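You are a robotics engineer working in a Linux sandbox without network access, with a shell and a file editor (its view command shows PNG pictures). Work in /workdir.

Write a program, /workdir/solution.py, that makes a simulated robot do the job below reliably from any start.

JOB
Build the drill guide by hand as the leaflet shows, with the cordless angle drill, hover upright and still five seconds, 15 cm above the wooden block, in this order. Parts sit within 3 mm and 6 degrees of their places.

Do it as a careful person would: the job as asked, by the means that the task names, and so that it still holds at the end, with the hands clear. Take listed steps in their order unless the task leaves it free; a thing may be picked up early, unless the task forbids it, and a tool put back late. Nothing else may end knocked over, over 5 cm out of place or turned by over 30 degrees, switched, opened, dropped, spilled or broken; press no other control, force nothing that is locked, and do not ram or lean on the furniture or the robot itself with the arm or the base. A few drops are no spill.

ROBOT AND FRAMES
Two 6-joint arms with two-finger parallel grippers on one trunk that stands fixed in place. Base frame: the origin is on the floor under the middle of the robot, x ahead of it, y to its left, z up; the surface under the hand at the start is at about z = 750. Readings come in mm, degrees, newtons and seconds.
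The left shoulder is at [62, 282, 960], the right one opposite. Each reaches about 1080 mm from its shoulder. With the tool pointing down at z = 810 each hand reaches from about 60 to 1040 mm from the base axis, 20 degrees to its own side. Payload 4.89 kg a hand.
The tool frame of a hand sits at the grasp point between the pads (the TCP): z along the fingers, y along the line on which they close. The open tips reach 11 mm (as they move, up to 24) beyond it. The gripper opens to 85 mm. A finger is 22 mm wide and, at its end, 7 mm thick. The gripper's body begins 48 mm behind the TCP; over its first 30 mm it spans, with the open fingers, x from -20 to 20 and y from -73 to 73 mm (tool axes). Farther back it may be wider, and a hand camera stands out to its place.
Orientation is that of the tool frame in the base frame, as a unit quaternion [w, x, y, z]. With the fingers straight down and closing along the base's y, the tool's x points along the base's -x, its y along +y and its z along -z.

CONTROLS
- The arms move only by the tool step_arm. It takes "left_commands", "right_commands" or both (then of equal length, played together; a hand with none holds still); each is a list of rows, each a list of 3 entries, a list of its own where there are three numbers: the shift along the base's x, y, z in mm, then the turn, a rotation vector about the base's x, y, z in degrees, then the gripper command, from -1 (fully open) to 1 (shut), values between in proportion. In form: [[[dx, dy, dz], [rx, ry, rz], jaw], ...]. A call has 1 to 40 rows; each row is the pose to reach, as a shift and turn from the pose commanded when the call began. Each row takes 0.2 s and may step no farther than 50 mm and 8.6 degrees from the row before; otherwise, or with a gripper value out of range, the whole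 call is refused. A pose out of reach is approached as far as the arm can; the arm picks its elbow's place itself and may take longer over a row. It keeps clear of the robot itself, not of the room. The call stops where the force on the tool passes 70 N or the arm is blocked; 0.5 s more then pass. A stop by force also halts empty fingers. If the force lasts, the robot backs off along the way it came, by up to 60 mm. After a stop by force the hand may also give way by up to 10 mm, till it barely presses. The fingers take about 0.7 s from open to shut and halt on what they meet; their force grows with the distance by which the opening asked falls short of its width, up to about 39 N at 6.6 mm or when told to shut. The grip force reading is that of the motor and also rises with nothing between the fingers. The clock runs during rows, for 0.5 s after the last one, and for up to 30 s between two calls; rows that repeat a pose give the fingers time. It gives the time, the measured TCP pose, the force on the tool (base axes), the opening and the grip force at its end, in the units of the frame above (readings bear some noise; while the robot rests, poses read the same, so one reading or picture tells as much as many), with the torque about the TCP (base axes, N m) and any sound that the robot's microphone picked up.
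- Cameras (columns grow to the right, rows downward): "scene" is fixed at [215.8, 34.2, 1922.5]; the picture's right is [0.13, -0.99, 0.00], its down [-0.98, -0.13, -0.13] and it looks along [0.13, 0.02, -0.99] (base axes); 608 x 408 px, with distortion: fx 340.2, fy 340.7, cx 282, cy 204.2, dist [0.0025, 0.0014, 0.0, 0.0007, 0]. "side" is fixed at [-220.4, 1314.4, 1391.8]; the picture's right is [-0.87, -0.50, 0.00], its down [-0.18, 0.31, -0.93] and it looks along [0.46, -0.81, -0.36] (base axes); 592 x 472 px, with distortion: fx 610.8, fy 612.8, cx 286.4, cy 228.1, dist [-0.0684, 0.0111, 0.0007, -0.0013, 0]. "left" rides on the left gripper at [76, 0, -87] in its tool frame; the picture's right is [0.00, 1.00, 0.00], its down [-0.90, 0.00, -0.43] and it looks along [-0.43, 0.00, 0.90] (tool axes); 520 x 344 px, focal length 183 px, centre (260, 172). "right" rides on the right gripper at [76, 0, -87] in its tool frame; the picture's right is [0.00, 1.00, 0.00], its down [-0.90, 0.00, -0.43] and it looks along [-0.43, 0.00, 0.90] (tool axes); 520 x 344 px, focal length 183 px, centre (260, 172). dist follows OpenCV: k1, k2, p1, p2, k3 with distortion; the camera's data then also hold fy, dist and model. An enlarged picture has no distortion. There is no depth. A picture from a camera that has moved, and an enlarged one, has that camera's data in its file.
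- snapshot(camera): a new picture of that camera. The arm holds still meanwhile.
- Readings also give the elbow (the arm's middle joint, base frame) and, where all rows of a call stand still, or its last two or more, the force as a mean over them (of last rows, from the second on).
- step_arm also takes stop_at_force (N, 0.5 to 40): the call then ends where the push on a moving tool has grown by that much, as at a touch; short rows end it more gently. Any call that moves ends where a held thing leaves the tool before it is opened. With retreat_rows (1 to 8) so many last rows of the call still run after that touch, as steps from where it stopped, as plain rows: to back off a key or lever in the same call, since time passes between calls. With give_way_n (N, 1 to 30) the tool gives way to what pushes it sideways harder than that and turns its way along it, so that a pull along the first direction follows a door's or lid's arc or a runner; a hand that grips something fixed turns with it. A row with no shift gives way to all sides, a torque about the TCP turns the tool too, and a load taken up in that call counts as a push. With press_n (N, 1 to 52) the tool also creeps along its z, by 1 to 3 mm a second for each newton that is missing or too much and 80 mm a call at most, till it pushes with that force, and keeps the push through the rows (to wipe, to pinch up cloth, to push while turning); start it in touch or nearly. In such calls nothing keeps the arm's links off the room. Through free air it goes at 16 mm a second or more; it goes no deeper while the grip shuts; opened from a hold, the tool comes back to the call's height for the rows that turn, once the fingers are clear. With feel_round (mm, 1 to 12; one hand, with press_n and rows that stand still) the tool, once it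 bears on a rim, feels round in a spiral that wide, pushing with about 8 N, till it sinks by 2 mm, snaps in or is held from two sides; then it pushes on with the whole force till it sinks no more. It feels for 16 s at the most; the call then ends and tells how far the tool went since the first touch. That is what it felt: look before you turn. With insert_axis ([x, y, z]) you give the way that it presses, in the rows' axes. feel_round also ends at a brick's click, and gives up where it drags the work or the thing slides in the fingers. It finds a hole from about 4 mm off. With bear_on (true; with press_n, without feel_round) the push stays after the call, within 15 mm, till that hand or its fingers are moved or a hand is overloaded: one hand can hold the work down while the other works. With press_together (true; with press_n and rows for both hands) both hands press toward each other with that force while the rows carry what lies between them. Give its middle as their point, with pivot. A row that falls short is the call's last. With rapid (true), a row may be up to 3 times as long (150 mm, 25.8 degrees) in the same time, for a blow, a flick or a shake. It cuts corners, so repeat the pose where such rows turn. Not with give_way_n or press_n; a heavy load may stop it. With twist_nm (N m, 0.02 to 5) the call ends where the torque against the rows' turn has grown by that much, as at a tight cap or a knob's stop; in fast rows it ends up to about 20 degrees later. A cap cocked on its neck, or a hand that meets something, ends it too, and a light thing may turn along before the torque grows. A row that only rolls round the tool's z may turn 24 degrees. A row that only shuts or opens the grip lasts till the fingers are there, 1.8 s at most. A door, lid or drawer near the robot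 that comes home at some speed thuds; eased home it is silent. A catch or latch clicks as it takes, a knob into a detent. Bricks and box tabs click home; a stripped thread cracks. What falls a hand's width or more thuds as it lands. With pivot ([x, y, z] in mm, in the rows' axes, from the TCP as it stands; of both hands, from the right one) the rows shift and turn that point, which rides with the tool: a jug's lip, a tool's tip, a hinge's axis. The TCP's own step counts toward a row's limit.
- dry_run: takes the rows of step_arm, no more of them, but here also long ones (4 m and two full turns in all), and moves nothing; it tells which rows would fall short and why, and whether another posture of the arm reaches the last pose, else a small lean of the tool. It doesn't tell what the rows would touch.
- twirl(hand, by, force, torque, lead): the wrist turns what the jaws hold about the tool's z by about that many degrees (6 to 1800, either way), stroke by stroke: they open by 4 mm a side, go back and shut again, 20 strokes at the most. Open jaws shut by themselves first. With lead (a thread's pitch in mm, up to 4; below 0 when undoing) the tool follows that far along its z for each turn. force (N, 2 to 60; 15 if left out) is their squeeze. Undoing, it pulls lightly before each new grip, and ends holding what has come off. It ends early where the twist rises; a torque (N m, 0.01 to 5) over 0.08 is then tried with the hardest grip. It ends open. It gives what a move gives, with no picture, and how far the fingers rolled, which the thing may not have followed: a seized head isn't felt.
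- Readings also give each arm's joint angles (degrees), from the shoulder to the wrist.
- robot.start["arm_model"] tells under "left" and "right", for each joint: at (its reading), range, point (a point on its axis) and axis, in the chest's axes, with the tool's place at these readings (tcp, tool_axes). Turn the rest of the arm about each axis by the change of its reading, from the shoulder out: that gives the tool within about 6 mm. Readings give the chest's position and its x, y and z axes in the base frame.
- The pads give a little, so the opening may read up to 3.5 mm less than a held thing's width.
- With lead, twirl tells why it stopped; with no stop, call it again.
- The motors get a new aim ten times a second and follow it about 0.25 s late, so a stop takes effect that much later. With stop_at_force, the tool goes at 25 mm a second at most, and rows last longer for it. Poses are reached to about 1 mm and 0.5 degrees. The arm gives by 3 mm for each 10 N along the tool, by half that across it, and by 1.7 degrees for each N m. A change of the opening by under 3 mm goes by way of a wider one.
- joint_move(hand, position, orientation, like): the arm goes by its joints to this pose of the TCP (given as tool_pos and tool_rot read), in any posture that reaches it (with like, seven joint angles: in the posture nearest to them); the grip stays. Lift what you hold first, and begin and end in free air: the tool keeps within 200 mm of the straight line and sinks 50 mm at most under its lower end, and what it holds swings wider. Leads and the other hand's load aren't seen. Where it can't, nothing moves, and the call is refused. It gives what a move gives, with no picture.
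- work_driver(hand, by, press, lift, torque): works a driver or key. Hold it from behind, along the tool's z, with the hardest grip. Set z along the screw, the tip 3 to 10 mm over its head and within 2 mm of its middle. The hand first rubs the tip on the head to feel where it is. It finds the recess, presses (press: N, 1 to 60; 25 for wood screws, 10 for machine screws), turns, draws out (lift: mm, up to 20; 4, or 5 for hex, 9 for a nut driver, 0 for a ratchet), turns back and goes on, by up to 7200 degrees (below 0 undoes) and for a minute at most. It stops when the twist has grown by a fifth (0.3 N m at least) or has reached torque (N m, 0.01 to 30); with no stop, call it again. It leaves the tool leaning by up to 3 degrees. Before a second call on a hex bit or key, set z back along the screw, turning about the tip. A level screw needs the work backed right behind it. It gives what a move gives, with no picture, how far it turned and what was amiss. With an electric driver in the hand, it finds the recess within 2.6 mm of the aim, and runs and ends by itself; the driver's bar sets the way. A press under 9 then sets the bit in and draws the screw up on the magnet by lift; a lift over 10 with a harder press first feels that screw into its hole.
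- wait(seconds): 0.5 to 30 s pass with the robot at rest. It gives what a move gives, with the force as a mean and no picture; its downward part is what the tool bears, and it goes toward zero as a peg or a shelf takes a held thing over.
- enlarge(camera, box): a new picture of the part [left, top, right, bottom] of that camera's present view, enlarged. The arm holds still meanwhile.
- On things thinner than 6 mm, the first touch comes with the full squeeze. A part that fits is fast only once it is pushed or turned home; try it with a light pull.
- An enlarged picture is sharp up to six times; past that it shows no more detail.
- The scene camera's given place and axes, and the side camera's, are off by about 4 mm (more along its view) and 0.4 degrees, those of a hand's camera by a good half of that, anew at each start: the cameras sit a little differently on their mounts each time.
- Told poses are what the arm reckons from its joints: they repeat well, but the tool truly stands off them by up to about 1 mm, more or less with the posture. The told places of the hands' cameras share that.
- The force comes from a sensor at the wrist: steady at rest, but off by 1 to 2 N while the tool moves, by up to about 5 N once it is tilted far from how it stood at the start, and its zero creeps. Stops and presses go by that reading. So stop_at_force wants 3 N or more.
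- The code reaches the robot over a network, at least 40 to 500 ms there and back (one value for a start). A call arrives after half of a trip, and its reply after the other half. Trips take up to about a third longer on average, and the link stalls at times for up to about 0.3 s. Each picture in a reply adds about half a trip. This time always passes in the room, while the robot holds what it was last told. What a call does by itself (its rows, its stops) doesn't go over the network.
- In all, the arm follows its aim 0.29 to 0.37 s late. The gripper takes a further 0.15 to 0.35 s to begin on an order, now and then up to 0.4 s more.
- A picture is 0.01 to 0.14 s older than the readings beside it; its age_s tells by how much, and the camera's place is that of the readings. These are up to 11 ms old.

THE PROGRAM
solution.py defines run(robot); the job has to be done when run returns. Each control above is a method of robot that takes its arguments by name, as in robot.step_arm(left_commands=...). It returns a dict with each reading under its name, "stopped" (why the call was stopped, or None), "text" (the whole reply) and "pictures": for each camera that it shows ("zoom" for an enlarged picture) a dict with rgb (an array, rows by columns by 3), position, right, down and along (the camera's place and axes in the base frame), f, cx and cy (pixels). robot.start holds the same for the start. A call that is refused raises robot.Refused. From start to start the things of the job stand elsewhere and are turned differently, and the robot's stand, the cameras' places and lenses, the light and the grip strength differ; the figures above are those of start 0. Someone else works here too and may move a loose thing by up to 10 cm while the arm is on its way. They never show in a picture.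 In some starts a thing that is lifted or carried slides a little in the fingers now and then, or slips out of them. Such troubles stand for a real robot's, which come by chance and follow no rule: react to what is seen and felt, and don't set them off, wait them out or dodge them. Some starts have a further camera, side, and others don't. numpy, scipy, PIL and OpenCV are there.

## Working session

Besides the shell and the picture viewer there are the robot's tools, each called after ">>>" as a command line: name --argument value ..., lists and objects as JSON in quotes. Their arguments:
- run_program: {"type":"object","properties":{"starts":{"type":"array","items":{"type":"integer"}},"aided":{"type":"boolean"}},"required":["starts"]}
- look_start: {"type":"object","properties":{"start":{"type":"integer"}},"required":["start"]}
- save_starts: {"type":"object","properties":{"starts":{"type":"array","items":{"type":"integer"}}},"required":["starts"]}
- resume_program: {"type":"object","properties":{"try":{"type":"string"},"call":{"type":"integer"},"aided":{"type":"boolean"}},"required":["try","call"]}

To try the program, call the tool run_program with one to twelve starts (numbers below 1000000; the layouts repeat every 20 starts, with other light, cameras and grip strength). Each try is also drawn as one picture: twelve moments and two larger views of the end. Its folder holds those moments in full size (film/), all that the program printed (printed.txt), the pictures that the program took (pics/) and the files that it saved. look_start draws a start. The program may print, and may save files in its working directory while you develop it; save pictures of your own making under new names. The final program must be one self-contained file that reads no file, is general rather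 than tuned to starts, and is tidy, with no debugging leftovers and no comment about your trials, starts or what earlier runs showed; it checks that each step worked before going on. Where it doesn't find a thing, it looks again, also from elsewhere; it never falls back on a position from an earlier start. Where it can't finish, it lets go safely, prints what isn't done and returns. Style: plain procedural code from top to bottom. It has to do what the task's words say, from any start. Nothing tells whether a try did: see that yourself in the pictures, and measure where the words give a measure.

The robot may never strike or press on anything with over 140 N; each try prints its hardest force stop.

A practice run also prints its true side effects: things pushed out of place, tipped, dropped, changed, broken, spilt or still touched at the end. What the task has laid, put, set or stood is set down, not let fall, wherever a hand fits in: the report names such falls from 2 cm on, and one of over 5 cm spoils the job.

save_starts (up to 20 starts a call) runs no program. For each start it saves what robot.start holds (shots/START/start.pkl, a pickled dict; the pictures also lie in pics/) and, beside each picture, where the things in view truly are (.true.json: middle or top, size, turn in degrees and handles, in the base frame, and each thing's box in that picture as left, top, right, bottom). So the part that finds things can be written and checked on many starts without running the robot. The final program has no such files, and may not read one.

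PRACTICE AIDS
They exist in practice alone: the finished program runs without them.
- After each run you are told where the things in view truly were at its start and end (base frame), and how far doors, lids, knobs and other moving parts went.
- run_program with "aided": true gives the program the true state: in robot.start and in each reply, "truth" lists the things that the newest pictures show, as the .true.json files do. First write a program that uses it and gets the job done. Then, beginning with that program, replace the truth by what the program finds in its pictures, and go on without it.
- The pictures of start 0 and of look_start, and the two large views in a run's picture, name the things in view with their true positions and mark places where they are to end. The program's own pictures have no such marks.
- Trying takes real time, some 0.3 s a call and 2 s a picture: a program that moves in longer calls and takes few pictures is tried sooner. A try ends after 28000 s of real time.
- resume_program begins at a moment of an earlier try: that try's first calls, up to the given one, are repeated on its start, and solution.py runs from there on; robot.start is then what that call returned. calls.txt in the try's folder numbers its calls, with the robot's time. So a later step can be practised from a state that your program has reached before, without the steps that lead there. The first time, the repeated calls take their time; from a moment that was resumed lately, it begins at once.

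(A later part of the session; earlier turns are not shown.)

View /workdir/v/a.png

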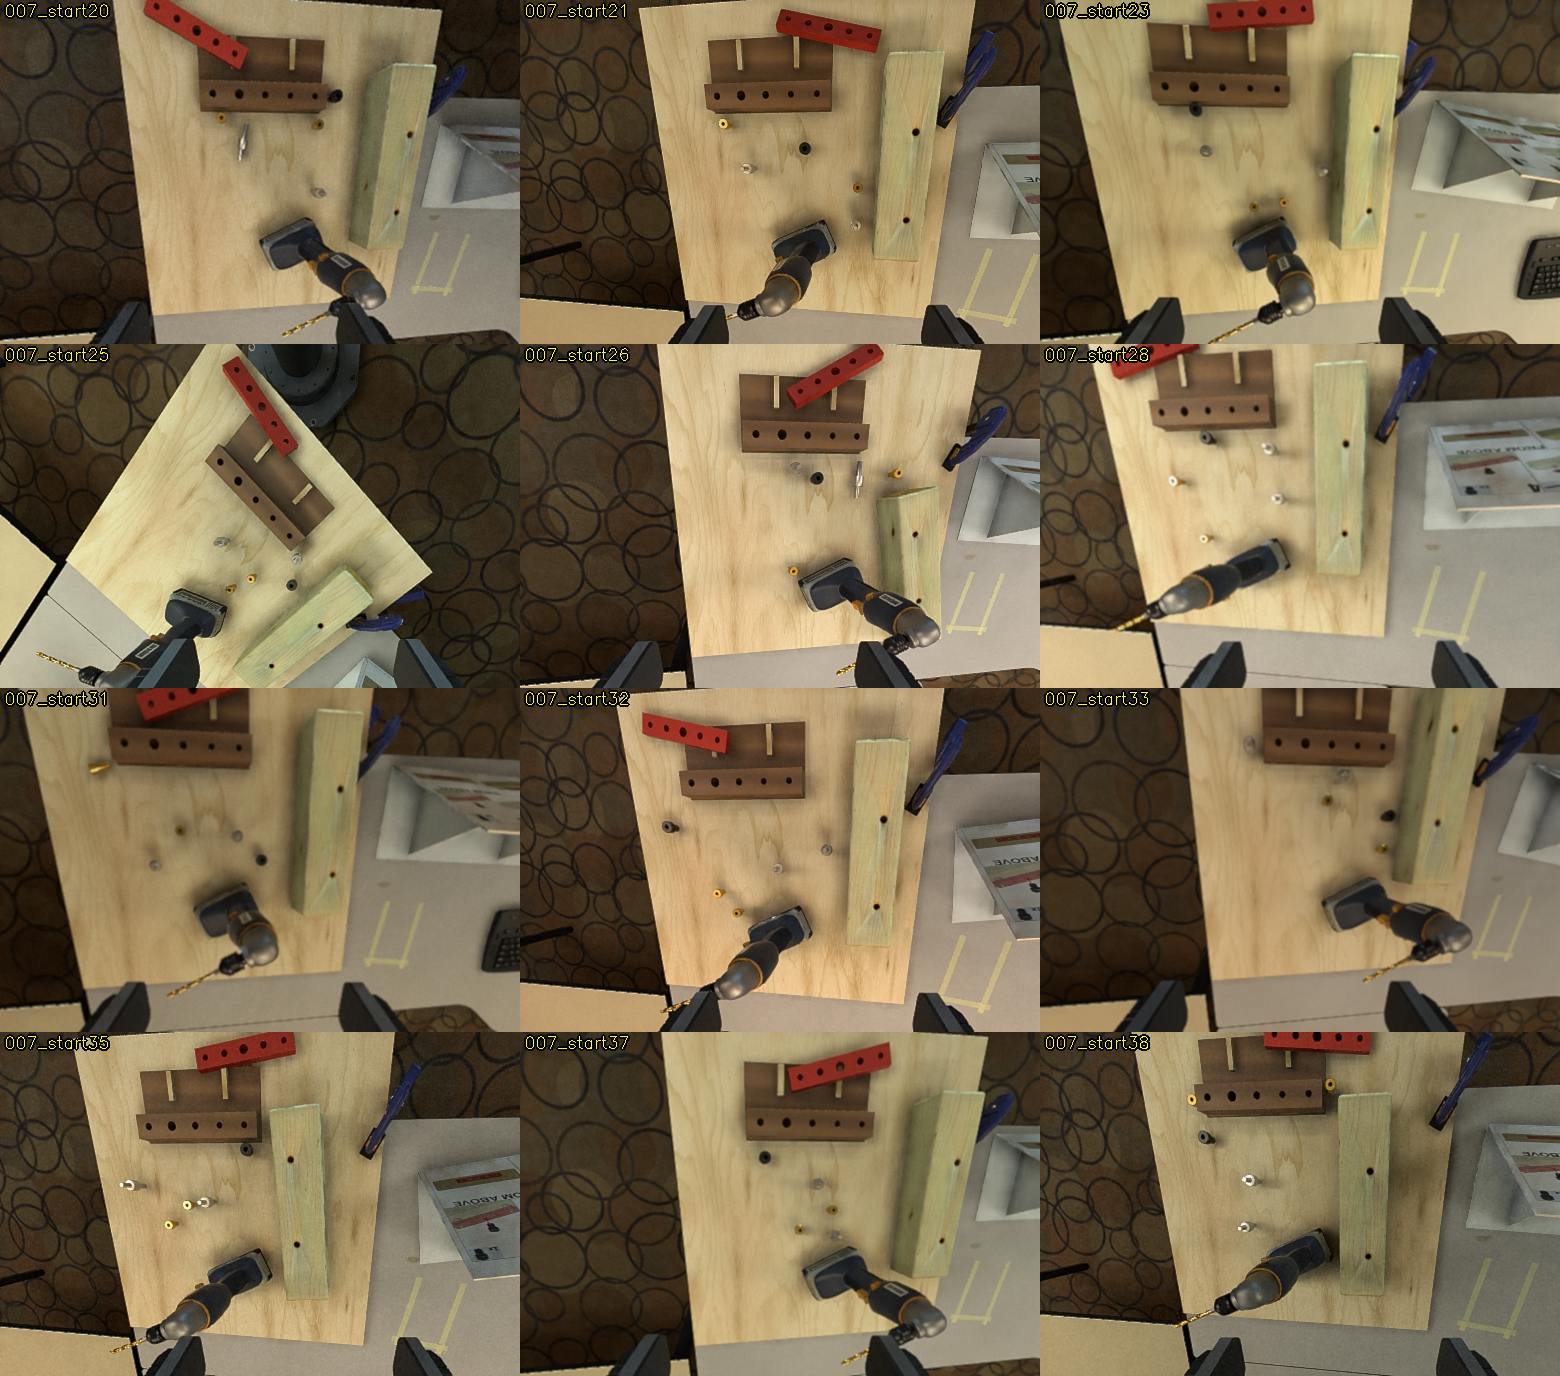

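```bash
cd /workdir && cat build.sh && wc -l src/*.py && cat src/a_head.py src/b_arm.py src/c_io.py
```

```text
#!/bin/bash
# ./build.sh -> dev build with logging ; ./build.sh final -> strips #DEV lines
cd /workdir
if [ "$1" = final ]; then cat src/[a-y]_*.py | grep -v '#DEV' > solution.py; else cat src/*.py > solution.py; fi
python3 -c "import solution" && wc -l solution.py
   77 src/a_head.py
   51 src/b_arm.py
  131 src/c_io.py
  166 src/d_shape.py
   98 src/e_fit.py
  162 src/f_plan.py
   85 src/g_find.py
  110 src/h_grip.py
  152 src/i_measure.py
  150 src/j_job.py
   36 src/z_dev.py
 1218 total
"""Build the drill guide, then hover the angle drill over the wooden block.

Lengths are in mm, angles in degrees, forces in newtons. A pose is a 4 x 4 matrix in the base frame.
"""
import itertools

import cv2
import numpy as np
from scipy import ndimage
from scipy.optimize import least_squares
from scipy.spatial.transform import Rotation

HANDS = ("right", "left")
SIDE = {"right": 1.0, "left": -1.0}
UP = np.array([0.0, 0.0, 1.0])
FULL_OPENING = 85.0
STAND_OFF = 55.0  # how far back along the fingers an approach begins
RELEASE_GAP = 5.0  # how far each finger opens to let go


def require(condition, complaint):
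    if not condition:
        raise RuntimeError(complaint)


# ---------------------------------------------------------------- poses

def unit(v):
    v = np.asarray(v, float)
    return v / np.maximum(np.linalg.norm(v, axis=-1, keepdims=True), 1e-9)


def turn(vector):
    return Rotation.from_rotvec(np.asarray(vector, float), degrees=True).as_matrix()


def turn_vector(matrix):
    return Rotation.from_matrix(matrix).as_rotvec(degrees=True)


def pose_of(place=(0, 0, 0), axes=None):
    pose = np.eye(4)
    pose[:3, 3] = place
    if axes is not None:
        pose[:3, :3] = axes
    return pose


def flat_pose(x, y, z, yaw):
    return pose_of((x, y, z), turn((0, 0, yaw)))


def yaw_of(pose):
    return np.degrees(np.arctan2(pose[1, 0], pose[0, 0]))


def lean_of(pose):
    return np.degrees(np.arccos(np.clip(pose[2, 2], -1, 1)))


def shifted(pose, shift):
    return pose_of(shift) @ pose


def carry(pose, points):
    """Points of a body's own frame in the base frame, for one pose or a stack of them."""
    points = np.asarray(points, float)
    if points.ndim == 1:
        return pose[..., :3, :3] @ points + pose[..., :3, 3]
    return points @ np.swapaxes(pose[..., :3, :3], -1, -2) + pose[..., None, :3, 3]


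def gap_between(a, b):
    """Distance and angle between two poses."""
    return np.linalg.norm(a[:3, 3] - b[:3, 3]), np.linalg.norm(turn_vector(a[:3, :3] @ b[:3, :3].T))


# ---------------------------------------------------------------- the arm's geometry

def read_arm(start, hand):
    """Link lengths and joint ranges from the arm model that comes with the start."""
    model = start["arm_model"][hand]
    point, axis = np.array(model["point"]), np.array(model["axis"])

    def across(a, b, along):
        return np.linalg.norm(np.cross(a - b, along))

    return {"foot": point[0] + np.array(start["chest position"]), "side": SIDE[hand],
            "upper": across(point[3], point[1], axis[1]), "fore": across(point[4], point[3], axis[1]),
            "offset": abs((point[5] - point[0]) @ axis[1]), "link": across(point[6], point[5], axis[6]),
            "tool": across(np.array(model["tcp"]), point[5], axis[5]),
            "range": np.delete(np.array(model["range"]), 2, axis=0)}


def solve_arm(arm, poses):
    """Joint angles, the chain of joint places and the degrees of play left, for a stack of tool poses."""
    side, x, z = arm["side"], poses[:, :3, 0], poses[:, :3, 2]
    wrist = poses[:, :3, 3] - arm["tool"] * z - arm["foot"]
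    out = np.maximum(np.hypot(wrist[:, 0], wrist[:, 1]), arm["offset"])
    swing = np.arctan2(wrist[:, 1], wrist[:, 0]) - np.arcsin(side * arm["offset"] / out)
    ahead = np.stack([np.cos(swing), np.sin(swing), 0 * swing], 1)
    left = np.cross(UP, ahead)
    link = unit(np.cross(z, left))
    knuckle = wrist - arm["link"] * link
    far, high = (knuckle * ahead).sum(1), knuckle[:, 2]
    upper, fore = arm["upper"], arm["fore"]
    bend = np.arccos(np.clip((far ** 2 + high ** 2 - upper ** 2 - fore ** 2) / (2 * upper * fore), -1, 1))
    lift = np.arctan2(far, high) - np.arctan2(fore * np.sin(bend), upper + fore * np.cos(bend))
    nod = lift + bend + np.arctan2(link[:, 2], (link * ahead).sum(1))
    sway = np.pi / 2 - side * np.arcsin(np.clip((z * left).sum(1), -1, 1))
    roll = side * np.arctan2((np.cross(x, link) * z).sum(1), -(link * x).sum(1))
    angles = np.degrees(np.stack([side * swing, lift, bend, nod, sway, roll], 1))
    play = np.minimum(angles - arm["range"][:, 0], arm["range"][:, 1] - angles).min(1)
    play = np.min([play, angles[:, 2] - 12, angles[:, 4] - 15, 165 - angles[:, 4], (out - 190) / 5], axis=0)
    elbow = upper * (np.sin(lift)[:, None] * ahead + np.cos(lift)[:, None] * UP)
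    inward = side * arm["offset"] * left
    chain = np.stack([inward, elbow + inward, elbow, knuckle - inward, knuckle, wrist], 1) + arm["foot"]
    return angles, chain, play


def tool_axes(arm, angles):
    """The tool's orientation at these joint angles."""
    side = arm["side"]
    swing, lift, bend, nod, sway, roll = angles
    return (turn((0, 0, side * swing)) @ turn((0, lift + bend - nod, 0)) @ turn((side * (90 - sway), 0, 0))
            @ turn((0, 180, 0)) @ turn((0, 0, side * roll)))


# ---------------------------------------------------------------- moving and taking pictures

CAMERA_MOUNT = pose_of((75.7, 0, -87), turn((0, -25.5, 0)) @ turn((0, 0, 90)))


def note(job, reply):
    job["now"].update({key: value for key, value in reply.items() if key != "pictures"})
    for k in reply:  #DEV
        if "sound" in k or "heard" in k or "micro" in k: say(job, "   SOUND", k, reply[k])  #DEV
    return reply


def tool_pose(job, hand):
    """The tool's pose as read, less the steady offset by which it differs from its camera's told place."""
    w, x, y, z = job["now"][hand + "_tool_rot"]
    place = job["now"][hand + "_tool_pos"] + np.mean(job["offsets"][hand], axis=0)
    return pose_of(place, Rotation.from_quat([x, y, z, w]).as_matrix())


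def opening(job, hand):
    return job["now"][hand + "_grip_width"]


def between(a, b, share):
    return pose_of(a[:3, 3] + share * (b[:3, 3] - a[:3, 3]),
                   turn(share * turn_vector(b[:3, :3] @ a[:3, :3].T)) @ a[:3, :3])


def play_poses(job, hand, poses, widths=None, **options):
    """Lead the tool through poses that are a row apart. Returns why it was stopped, or None.

    Rows count from the commanded pose, which isn't told. job["aim"] follows it, pulled gently toward the readings.
    """
    widths = [job["asked"][hand]] * len(poses) if widths is None else widths
    for first in range(0, len(poses), 40):
        aim, batch = job["aim"][hand], poses[first:first + 40]
        rows = [[(pose[:3, 3] - aim[:3, 3]).tolist(), turn_vector(pose[:3, :3] @ aim[:3, :3].T).tolist(),
                 float(1 - 2 * width / FULL_OPENING)] for pose, width in zip(batch, widths[first:])]
        reply = note(job, job["robot"].step_arm(**{hand + "_commands": rows}, **options))
        reached = tool_pose(job, hand)
        if reply["stopped"] or gap_between(reached, batch[-1])[0] > 10:
            job["aim"][hand] = reached
            say(job, "   stop:", reply["stopped"], np.round(gap_between(reached, batch[-1]), 1), job["now"][hand + "_force"])  #DEV
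            return reply["stopped"] or "fell short"
        job["aim"][hand] = between(batch[-1], reached, 0.3)
    return None


def eased(distance, angle, step):
    """Shares of a move, row by row, with a soft start and end and at most step mm a row."""
    count = int(np.ceil(1.5 * max(distance / step, angle / 7.5))) + 1
    share = np.arange(1, count + 1) / count
    return share ** 2 * (3 - 2 * share)


def straight(start, goal, step=40.0):
    return np.array([between(start, goal, share) for share in eased(*gap_between(start, goal), step)])


def move_straight(job, hand, goal, step=40.0, **options):
    return play_poses(job, hand, straight(job["aim"][hand], goal, step), **options)


def set_fingers(job, hand, *widths):
    """Take the fingers through these openings, and return the opening that they end at."""
    widths = np.clip(widths + widths[-1:] * 3, 0, FULL_OPENING)
    job["asked"][hand] = widths[-1]
    play_poses(job, hand, [job["aim"][hand]] * len(widths), widths)
    return opening(job, hand)


def camera_pose(picture):
    axes = np.array([picture["right"], picture["down"], picture["along"]]).T
    return pose_of(picture["position"], Rotation.from_matrix(axes).as_matrix())


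def project(view, points):
    local = (np.asarray(points) - view["pose"][:3, 3]) @ view["pose"][:3, :3]
    return view["centre"] + view["f"] * local[..., :2] / np.maximum(local[..., 2:], 1.0)


def ray_to_height(view, pixels, height):
    flat = (np.asarray(pixels, float) - view["centre"]) / view["f"]
    rays = np.concatenate([flat, np.ones_like(flat[..., :1])], -1) @ view["pose"][:3, :3].T
    return view["pose"][:3, 3] + rays * (height - view["pose"][2, 3]) / rays[..., 2:]


def look(job, hand, points):
    """A picture from a hand's camera, enlarged so that these points just fit in."""
    lens = dict(job["lens"][hand], pose=tool_pose(job, hand) @ CAMERA_MOUNT @ job["fix"][hand])
    size, pixels = size_of(lens), project(lens, points)
    low, high = np.clip(pixels.min(0), 0, size), np.clip(pixels.max(0), 0, size)
    half = size / 2 * np.clip(((high - low) / size).max(), 1 / 6, 0.9)
    middle = np.clip((low + high) / 2, half, size - half)
    reply = job["robot"].enlarge(camera=hand, box=np.r_[middle - half, middle + half].tolist())
    job["truth"] = reply.get("truth")  #DEV
    return make_view(job, hand, reply["pictures"]["zoom"])


def own_screens(job, hand, tool):
    """The parts of a hand that stand in its camera's view."""
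    fingers, links, _ = hand_solids(opening(job, hand))
    return placed(fingers + links, tool)


def make_view(job, hand, picture):
    told = camera_pose(picture)
    tool = told @ np.linalg.inv(CAMERA_MOUNT)
    job["offsets"][hand].append(tool[:3, 3] - job["now"][hand + "_tool_pos"])
    view = {"rgb": picture["rgb"], "f": picture["f"], "centre": np.array([picture["cx"], picture["cy"]]) - 0.5,
            "hand": hand, "told": told, "pose": told @ job["fix"][hand], "tool": tool,
            "screens": own_screens(job, hand, tool)}
    log_view(job, view)  #DEV
    return view


def size_of(view):
    return np.array(view["rgb"].shape[1::-1], float)


def new_job(robot):
    job = {"robot": robot, "now": {}, "things": [], "held": None, "hand": HANDS[0], "sheet": 762.0, "levels": {},
           "asked": dict.fromkeys(HANDS, FULL_OPENING), "fix": dict.fromkeys(HANDS, np.eye(4)),
           "offsets": {hand: [] for hand in HANDS}, "arm": {hand: read_arm(robot.start, hand) for hand in HANDS}}
    job["log"] = []  #DEV
    note(job, robot.start)
    job["lens"] = {hand: make_view(job, hand, robot.start["pictures"][hand]) for hand in HANDS}
    job["aim"] = {hand: tool_pose(job, hand) for hand in HANDS}
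    return job
```

```bash
cd /workdir && cat src/d_shape.py src/e_fit.py
```

```text
# ---------------------------------------------------------------- shapes

def box(x, y, z):
    """A solid between these limits: its pose, its half sizes and whether it is round."""
    limits = np.array([x, y, z], float)
    return pose_of(limits.mean(1)), np.ptp(limits, axis=1) / 2, False


def rod(radius, low, high, at=np.eye(4)):
    return at @ pose_of((0, 0, (low + high) / 2)), np.array([radius, radius, (high - low) / 2]), True


def turned_part(profile, seat, head, colour):
    """A post or bushing. Its origin is at its foot; the thick part, which is gripped, runs from seat to head."""
    rods = [rod(r, low, high) for (r, low), (r_next, high) in zip(profile, profile[1:]) if r == r_next]
    return {"profile": profile, "solids": rods, "seat": seat, "head": head, "colour": colour, "spacing": 0.7,
            "width": 2 * max(r for r, _ in profile), "length": profile[-1][1]}


def bushing(shank, head, bore, colour):
    profile = [(0, 0), (shank - 1.2, 0), (shank, 1.2), (shank, 22), (head, 22), (head, 34), (head - 1, 35),
               (bore, 35), (0, 35)]
    return turned_part(profile, 22, 34, colour)


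PITCH = 38.1  # between the holes of the bar
BLOCK_HEIGHT = 89.0
HOVER_HEIGHT = 150.0
BAR_BODY = [box((-95, 95), (-18, 18), (-7, 7))]
BLOCK_BODY = [box((-195.8, 159.2), (-55.5, 33.5), (-BLOCK_HEIGHT, 0))]  # from the midpoint of its two holes
BOARD_BODY = [box((-125, 125), (-65, 65), (0, 6)), box((-125, 125), (23, 61), (6, 38))]
BATTERY = box((-65, 65), (-38, 38), (0, 40))
SPINDLE = pose_of((0, 0, 312), turn((0, 90, 0)))
HANDLE = pose_of((-22, 0, 0))
SHAPES = {
    "post": turned_part([(0, 0), (4.4, 0), (5.6, 1.3), (5.6, 30), (10.8, 30), (10.8, 50), (4.9, 50), (4.9, 72.6),
                         (3.7, 74), (0, 74)], 30, 50, "steel"),
    "black bushing": bushing(7.6, 12, 5.1, "black"),
    "gold bushing": bushing(5.6, 10, 4.1, "gold"),
    "bar": {"solids": BAR_BODY, "edged": BAR_BODY, "spacing": 2.0, "width": 36.0, "colour": "red",
            "holes": [(i * PITCH, 0, 7, r) for i, r in zip(range(-2, 3), (5.25, 6.1, 8.1, 6.1, 5.25))]},
    "block": {"solids": BLOCK_BODY, "edged": BLOCK_BODY, "spacing": 5.0,
              "holes": [(-2 * PITCH, 0, 0, 6), (2 * PITCH, 0, 0, 6)]},
    "board": {"solids": BOARD_BODY + [box((x - 5, x + 5), (-60, 5), (6, 16)) for x in (-58, 58)],
              "edged": BOARD_BODY, "spacing": 4.0,
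              "holes": [(i * 50, 42, 38, r) for i, r in zip(range(-2, 3), (6.2, 6.2, 7, 9, 7))]},
    "drill": {"solids": [BATTERY, box((-62, 57), (-35, 35), (40, 76)), box((-50, 12), (-24, 24), (76, 90)),
                         box((-44, 0), (-17, 17), (90, 195)), box((0, 9), (-9, 9), (161, 195)),
                         rod(31, 195, 290, HANDLE), rod(23, 290, 332, HANDLE), rod(14, 0, 35, SPINDLE),
                         rod(6, 35, 108, SPINDLE)],
              "edged": [BATTERY], "spacing": 3.0},
}
BLOCK_HOLES = {"solids": [], "holes": SHAPES["block"]["holes"], "spacing": 1.5}


def fingertip(width):
    """How far the fingertips reach beyond the TCP at this opening."""
    return np.sqrt(57.15 ** 2 - (width / 2 - 5.85) ** 2) - 32.85


def hand_solids(width):
    """The fingers, their linkage, and the body with the camera, as three lists of solids in the tool frame."""
    tip, half = fingertip(width), max(width, 0) / 2
    fingers, links = [], [box((-16, 16), (-40, 40), (-98, -48))]
    for side in (-1, 1):
        fingers += [box((-11, 11), (side * half, side * (half + 7)), (tip - 38, tip)),
                    box((-8, 8), (side * (half + 7), side * (half + 13)), (tip - 38, tip - 5))]
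        links += [box((-14, 14), (side * (half + 1), side * (half + 31)), (tip - 62, tip - 38)),
                  box((-19, 19), (side * 20, side * max(66, half + 31)), (-90, tip - 62))]
    body = [rod(38, -200, -98), box((-53, -28), (-22, 22), (-121, -82)), box((64, 101), (-14, 14), (-116, -81)),
            box((38, 64), (-6, 6), (-126, -103))]
    return fingers, links, body


def placed(solids, pose):
    return [(pose @ own, half, is_round) for own, half, is_round in solids]


def distance_to(solids, points):
    """Distance of each point from the nearest solid; below zero inside."""
    nearest = np.full(points.shape[:-1], 1e4)
    for pose, half, is_round in solids:
        x, y, z = np.moveaxis(np.abs((points - pose[:3, 3]) @ pose[:3, :3]), -1, 0)
        over = [np.hypot(x, y) - half[0], z - half[2]] if is_round else [x - half[0], y - half[1], z - half[2]]
        outside = np.sqrt(sum(np.maximum(part, 0) ** 2 for part in over))
        nearest = np.minimum(nearest, outside + np.minimum(np.max(over, axis=0), 0))
    return nearest


def hidden(solids, points, eye):
    """Which points the solids hide from the eye."""
    blocked = np.zeros(np.broadcast_shapes(points.shape, np.shape(eye))[:-1], bool)
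    for pose, half, is_round in solids:
        start, way = (points - pose[:3, 3]) @ pose[:3, :3], (eye - points) @ pose[:3, :3] + 1e-9
        first, second = (0.1 - half - start) / way, (half - 0.1 - start) / way
        enter, leave = np.minimum(first, second).max(-1), np.maximum(first, second).min(-1)
        if is_round:
            a, b = (way[..., :2] ** 2).sum(-1), (way[..., :2] * start[..., :2]).sum(-1)
            root = np.sqrt(np.maximum(b * b - a * ((start[..., :2] ** 2).sum(-1) - (half[0] - 0.1) ** 2), 0))
            enter, leave = np.maximum(enter, (-b - root) / a), np.minimum(leave, (-b + root) / a)
        blocked |= (enter < leave) & (leave > 0) & (enter < 1)
    return blocked


def corners(solids, margin=0.0):
    signs = np.array(list(itertools.product((-1, 1), repeat=3)))
    return np.concatenate([carry(pose, signs * (half + margin)) for pose, half, _ in solids])


def line_samples(a, b, spacing):
    count = max(int(np.linalg.norm(b - a) / spacing), 1)
    share = (np.arange(count)[:, None] + 0.5) / count
    return np.c_[a + share * (b - a), np.tile(unit(b - a), (count, 1))]


def ring_samples(centre, radius, spacing):
    angle = np.linspace(0, 2 * np.pi, max(int(2 * np.pi * radius / spacing), 12), endpoint=False)
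    outward = np.c_[np.cos(angle), np.sin(angle), 0 * angle]
    return np.c_[centre + radius * outward, np.cross(UP, outward)]


def box_outline(solid, eye, spacing):
    pose, half, _ = solid
    local, pieces = eye - pose[:3, 3], []
    for along, sign_a, sign_b in itertools.product(range(3), (-1, 1), (-1, 1)):
        a, b = (along + 1) % 3, (along + 2) % 3
        if sign_a * local[a] > half[a] or sign_b * local[b] > half[b]:
            middle = pose[:3, 3] + half * (sign_a * np.eye(3)[a] + sign_b * np.eye(3)[b])
            pieces.append(line_samples(middle - half * np.eye(3)[along], middle + half * np.eye(3)[along], spacing))
    return pieces


def lathe_outline(profile, eye, spacing):
    """Rims and flanks of a turned part. The profile lists radius and height from the foot to the top."""
    profile, pieces = np.array(profile, float), []
    normals = unit(np.diff(profile, axis=0)[:, ::-1] * (1, -1))
    for i, (radius, height) in enumerate(profile[1:-1]):
        ring = ring_samples(UP * height, radius, spacing)
        sight = eye - ring[:, :3]
        facing = np.c_[(sight[:, :2] * ring[:, :2]).sum(1) / radius, sight[:, 2]] @ normals[i:i + 2].T > 0
        pieces.append(ring[facing.any(1)])
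        if normals[i + 1, 0] > 0.99 and np.hypot(*eye[:2]) > radius:
            for sign in (-1, 1):
                angle = np.arctan2(eye[1], eye[0]) + sign * np.arccos(radius / np.hypot(*eye[:2]))
                flank = radius * np.array([np.cos(angle), np.sin(angle), 0])
                pieces.append(line_samples(flank + UP * height, flank + UP * profile[i + 2, 1], spacing))
    return pieces


def outline(shape, pose, view, screens=()):
    """Points and directions along the edges that a view shows of a shape, in the shape's own frame."""
    eye = carry(np.linalg.inv(pose), view["pose"][:3, 3])
    spacing = max(shape["spacing"], 2.0 * np.linalg.norm(eye) / view["f"])
    pieces = lathe_outline(shape["profile"], eye, spacing) if "profile" in shape else []
    for solid in shape.get("edged", ()):
        pieces += box_outline(solid, eye, spacing)
    for *centre, radius in shape.get("holes", ()):
        pieces.append(ring_samples(np.array(centre), radius, spacing / 3))
    samples = np.concatenate(pieces)
    points = carry(pose, samples[:, :3])
    pixels = project(view, points)
    seen = (pixels > 3).all(1) & (pixels < size_of(view) - 4).all(1)
    seen &= ~hidden(shape["solids"], samples[:, :3], eye) & ~hidden([*screens, *view["screens"]], points, view["pose"][:3, 3])
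    return samples[seen]


# ---------------------------------------------------------------- fitting shapes to pictures

def sample(image, pixels):
    flat = pixels.reshape(-1, 2).astype(np.float32)
    padded = np.resize(flat, (-(-len(flat) // 1000), 1000, 2))
    values = cv2.remap(image, padded, None, cv2.INTER_LINEAR)
    return values.reshape(-1, *image.shape[2:])[:len(flat)].reshape(*pixels.shape[:-1], *image.shape[2:])


def tones(view):
    """Brightness, redness and yellowness on log scales, so that exposure and colour cast only shift them."""
    if "tones" not in view:
        red, green, blue = np.moveaxis(np.log(cv2.GaussianBlur(view["rgb"].astype(np.float32), (0, 0), 0.7) + 25), -1, 0)
        view["tones"] = np.dstack([(red + green + blue) / 3, red - green, green - blue])
    return view["tones"]


def edge_field(view):
    """The colour gradient's power and doubled direction in units of the grain, and the light for undoing gamma."""
    if "edges" not in view:
        red, green, blue = np.moveaxis(cv2.GaussianBlur(view["rgb"].astype(np.float32), (0, 0), 0.7), -1, 0)
        grey = (red + green + blue) / 3
        image = np.dstack([grey, cv2.GaussianBlur(2.5 * np.dstack([red - green, green - blue]), (0, 0), 0.9)])
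        dx, dy = cv2.Scharr(image, -1, 1, 0) / 32, cv2.Scharr(image, -1, 0, 1) / 32
        field = np.dstack([(dx * dx + dy * dy).sum(-1), (dx * dx - dy * dy).sum(-1), (2 * dx * dy).sum(-1)])
        grain = np.float32(3 * np.percentile(field[..., 0], 35) + 0.5)
        view["edges"] = np.dstack([field / grain, (grey + 20) ** 2])
    return view["edges"]


def edge_normals(view, pose, samples):
    """Where outline samples fall in a view, the normals there, and how little each is foreshortened."""
    pixels = project(view, carry(pose, samples[:, :3]))
    along = project(view, carry(pose, samples[:, :3] + 0.1 * samples[:, 3:])) - pixels
    length = np.linalg.norm(along, axis=1)
    return pixels, unit(along)[:, ::-1] * (1, -1), length / length.max()


def doubled(normals):
    return np.c_[normals[:, 0] ** 2 - normals[:, 1] ** 2, 2 * normals[:, 0] * normals[:, 1]]


def nearest_edges(view, pixels, normals, reach):
    """For each point, the offset along its normal to the likeliest edge, and that edge's clarity from 0 to 1."""
    offsets = np.arange(-np.ceil(reach) - 1, np.ceil(reach) + 1.1, 0.5)
    lines = pixels[:, None] + offsets[:, None] * normals[:, None]
    sideways = (normals[:, ::-1] * (1, -1))[:, None]
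    field = sum(sample(edge_field(view), lines + step * sideways) for step in (-1.5, 0, 1.5)) / 3
    power = np.maximum((field[..., 1:3] * doubled(normals)[:, None]).sum(-1), 0)
    clarity = (power / (field[..., 0] + 1e-6)) ** 3 * power / (power + 1)
    power *= field[..., 3]
    before, at, after = power[:, :-2], power[:, 1:-1], power[:, 2:]
    merit = ((at > before) & (at >= after)) * clarity[:, 1:-1] * at ** 0.1 * np.exp(-(offsets[1:-1] / reach) ** 2)
    rows, best = np.arange(len(pixels)), merit.argmax(1)
    before, at, after = before[rows, best], at[rows, best], after[rows, best]
    fine = np.clip(0.25 * (after - before) / np.maximum(2 * at - before - after, 1e-9), -0.5, 0.5)
    return offsets[best + 1] + fine, clarity[rows, best + 1] * (merit[rows, best] > 0)


def nudged(pose, frame, change):
    """The pose after a shift and a turn that are given in another frame."""
    return frame @ pose_of(change[:3], turn(change[3:6])) @ np.linalg.inv(frame) @ pose


def fit(shape, guess, views, give, reach, frame=None, screens=(), slack=0.4):
    """Pull a shape's outline onto the edges in the views. Returns the pose and the share of outline seen.

    give: how far the guess may be off in each shift and turn of frame. reach: how far to look for edges.
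    slack: how far each view may be off by itself.
    """
    frame = guess if frame is None else frame
    spread = np.r_[give, np.full(2 * len(views), slack)]
    state, score = np.zeros(len(spread)), 0.0
    for narrowing in (1, 0.8, 0.6, 0.4, 0.25, 0.15, 0.1, 0, 0):
        pose = nudged(guess, frame, state)
        nearby = np.array([nudged(guess, frame, state[:6] + step) for step in 0.01 * np.eye(6)])
        stiffness, pull, seen, whole = np.diag(spread ** -2.0), -state / spread ** 2, 0.0, 1e-6
        for i, view in enumerate(views):
            samples = outline(shape, pose, view, screens)
            if len(samples) < 8:
                continue
            pixels, normals, weight = edge_normals(view, pose, samples)
            scale = view["f"] / max((carry(pose, samples[:, :3].mean(0)) - view["pose"][:3, 3]) @ view["pose"][:3, 2], 1)
            window, own = max(narrowing * reach * scale, 1.5, 0.35 * scale), slice(6 + 2 * i, 8 + 2 * i)
            offset, clarity = nearest_edges(view, pixels + scale * state[own], normals, window)
            slope = np.zeros((len(samples), len(state)))
            slope[:, :6] = ((project(view, carry(nearby, samples[:, :3])) - pixels) * normals).sum(-1).T / 0.01 / scale
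            slope[:, own] = normals
            trust = weight * clarity / (1 + (offset / (0.7 * window)) ** 2) ** 2
            sure = 300 / weight.sum() / max(1, (2 * window / scale))
            stiffness += sure * slope.T @ (trust[:, None] * slope)
            pull += sure * slope.T @ (trust * offset / scale)
            seen, whole = seen + (weight * clarity * (np.abs(offset) < 0.8 * window)).sum(), whole + weight.sum()
        state += np.linalg.solve(stiffness, pull)
        score = seen / whole
    return nudged(guess, frame, state), score
```

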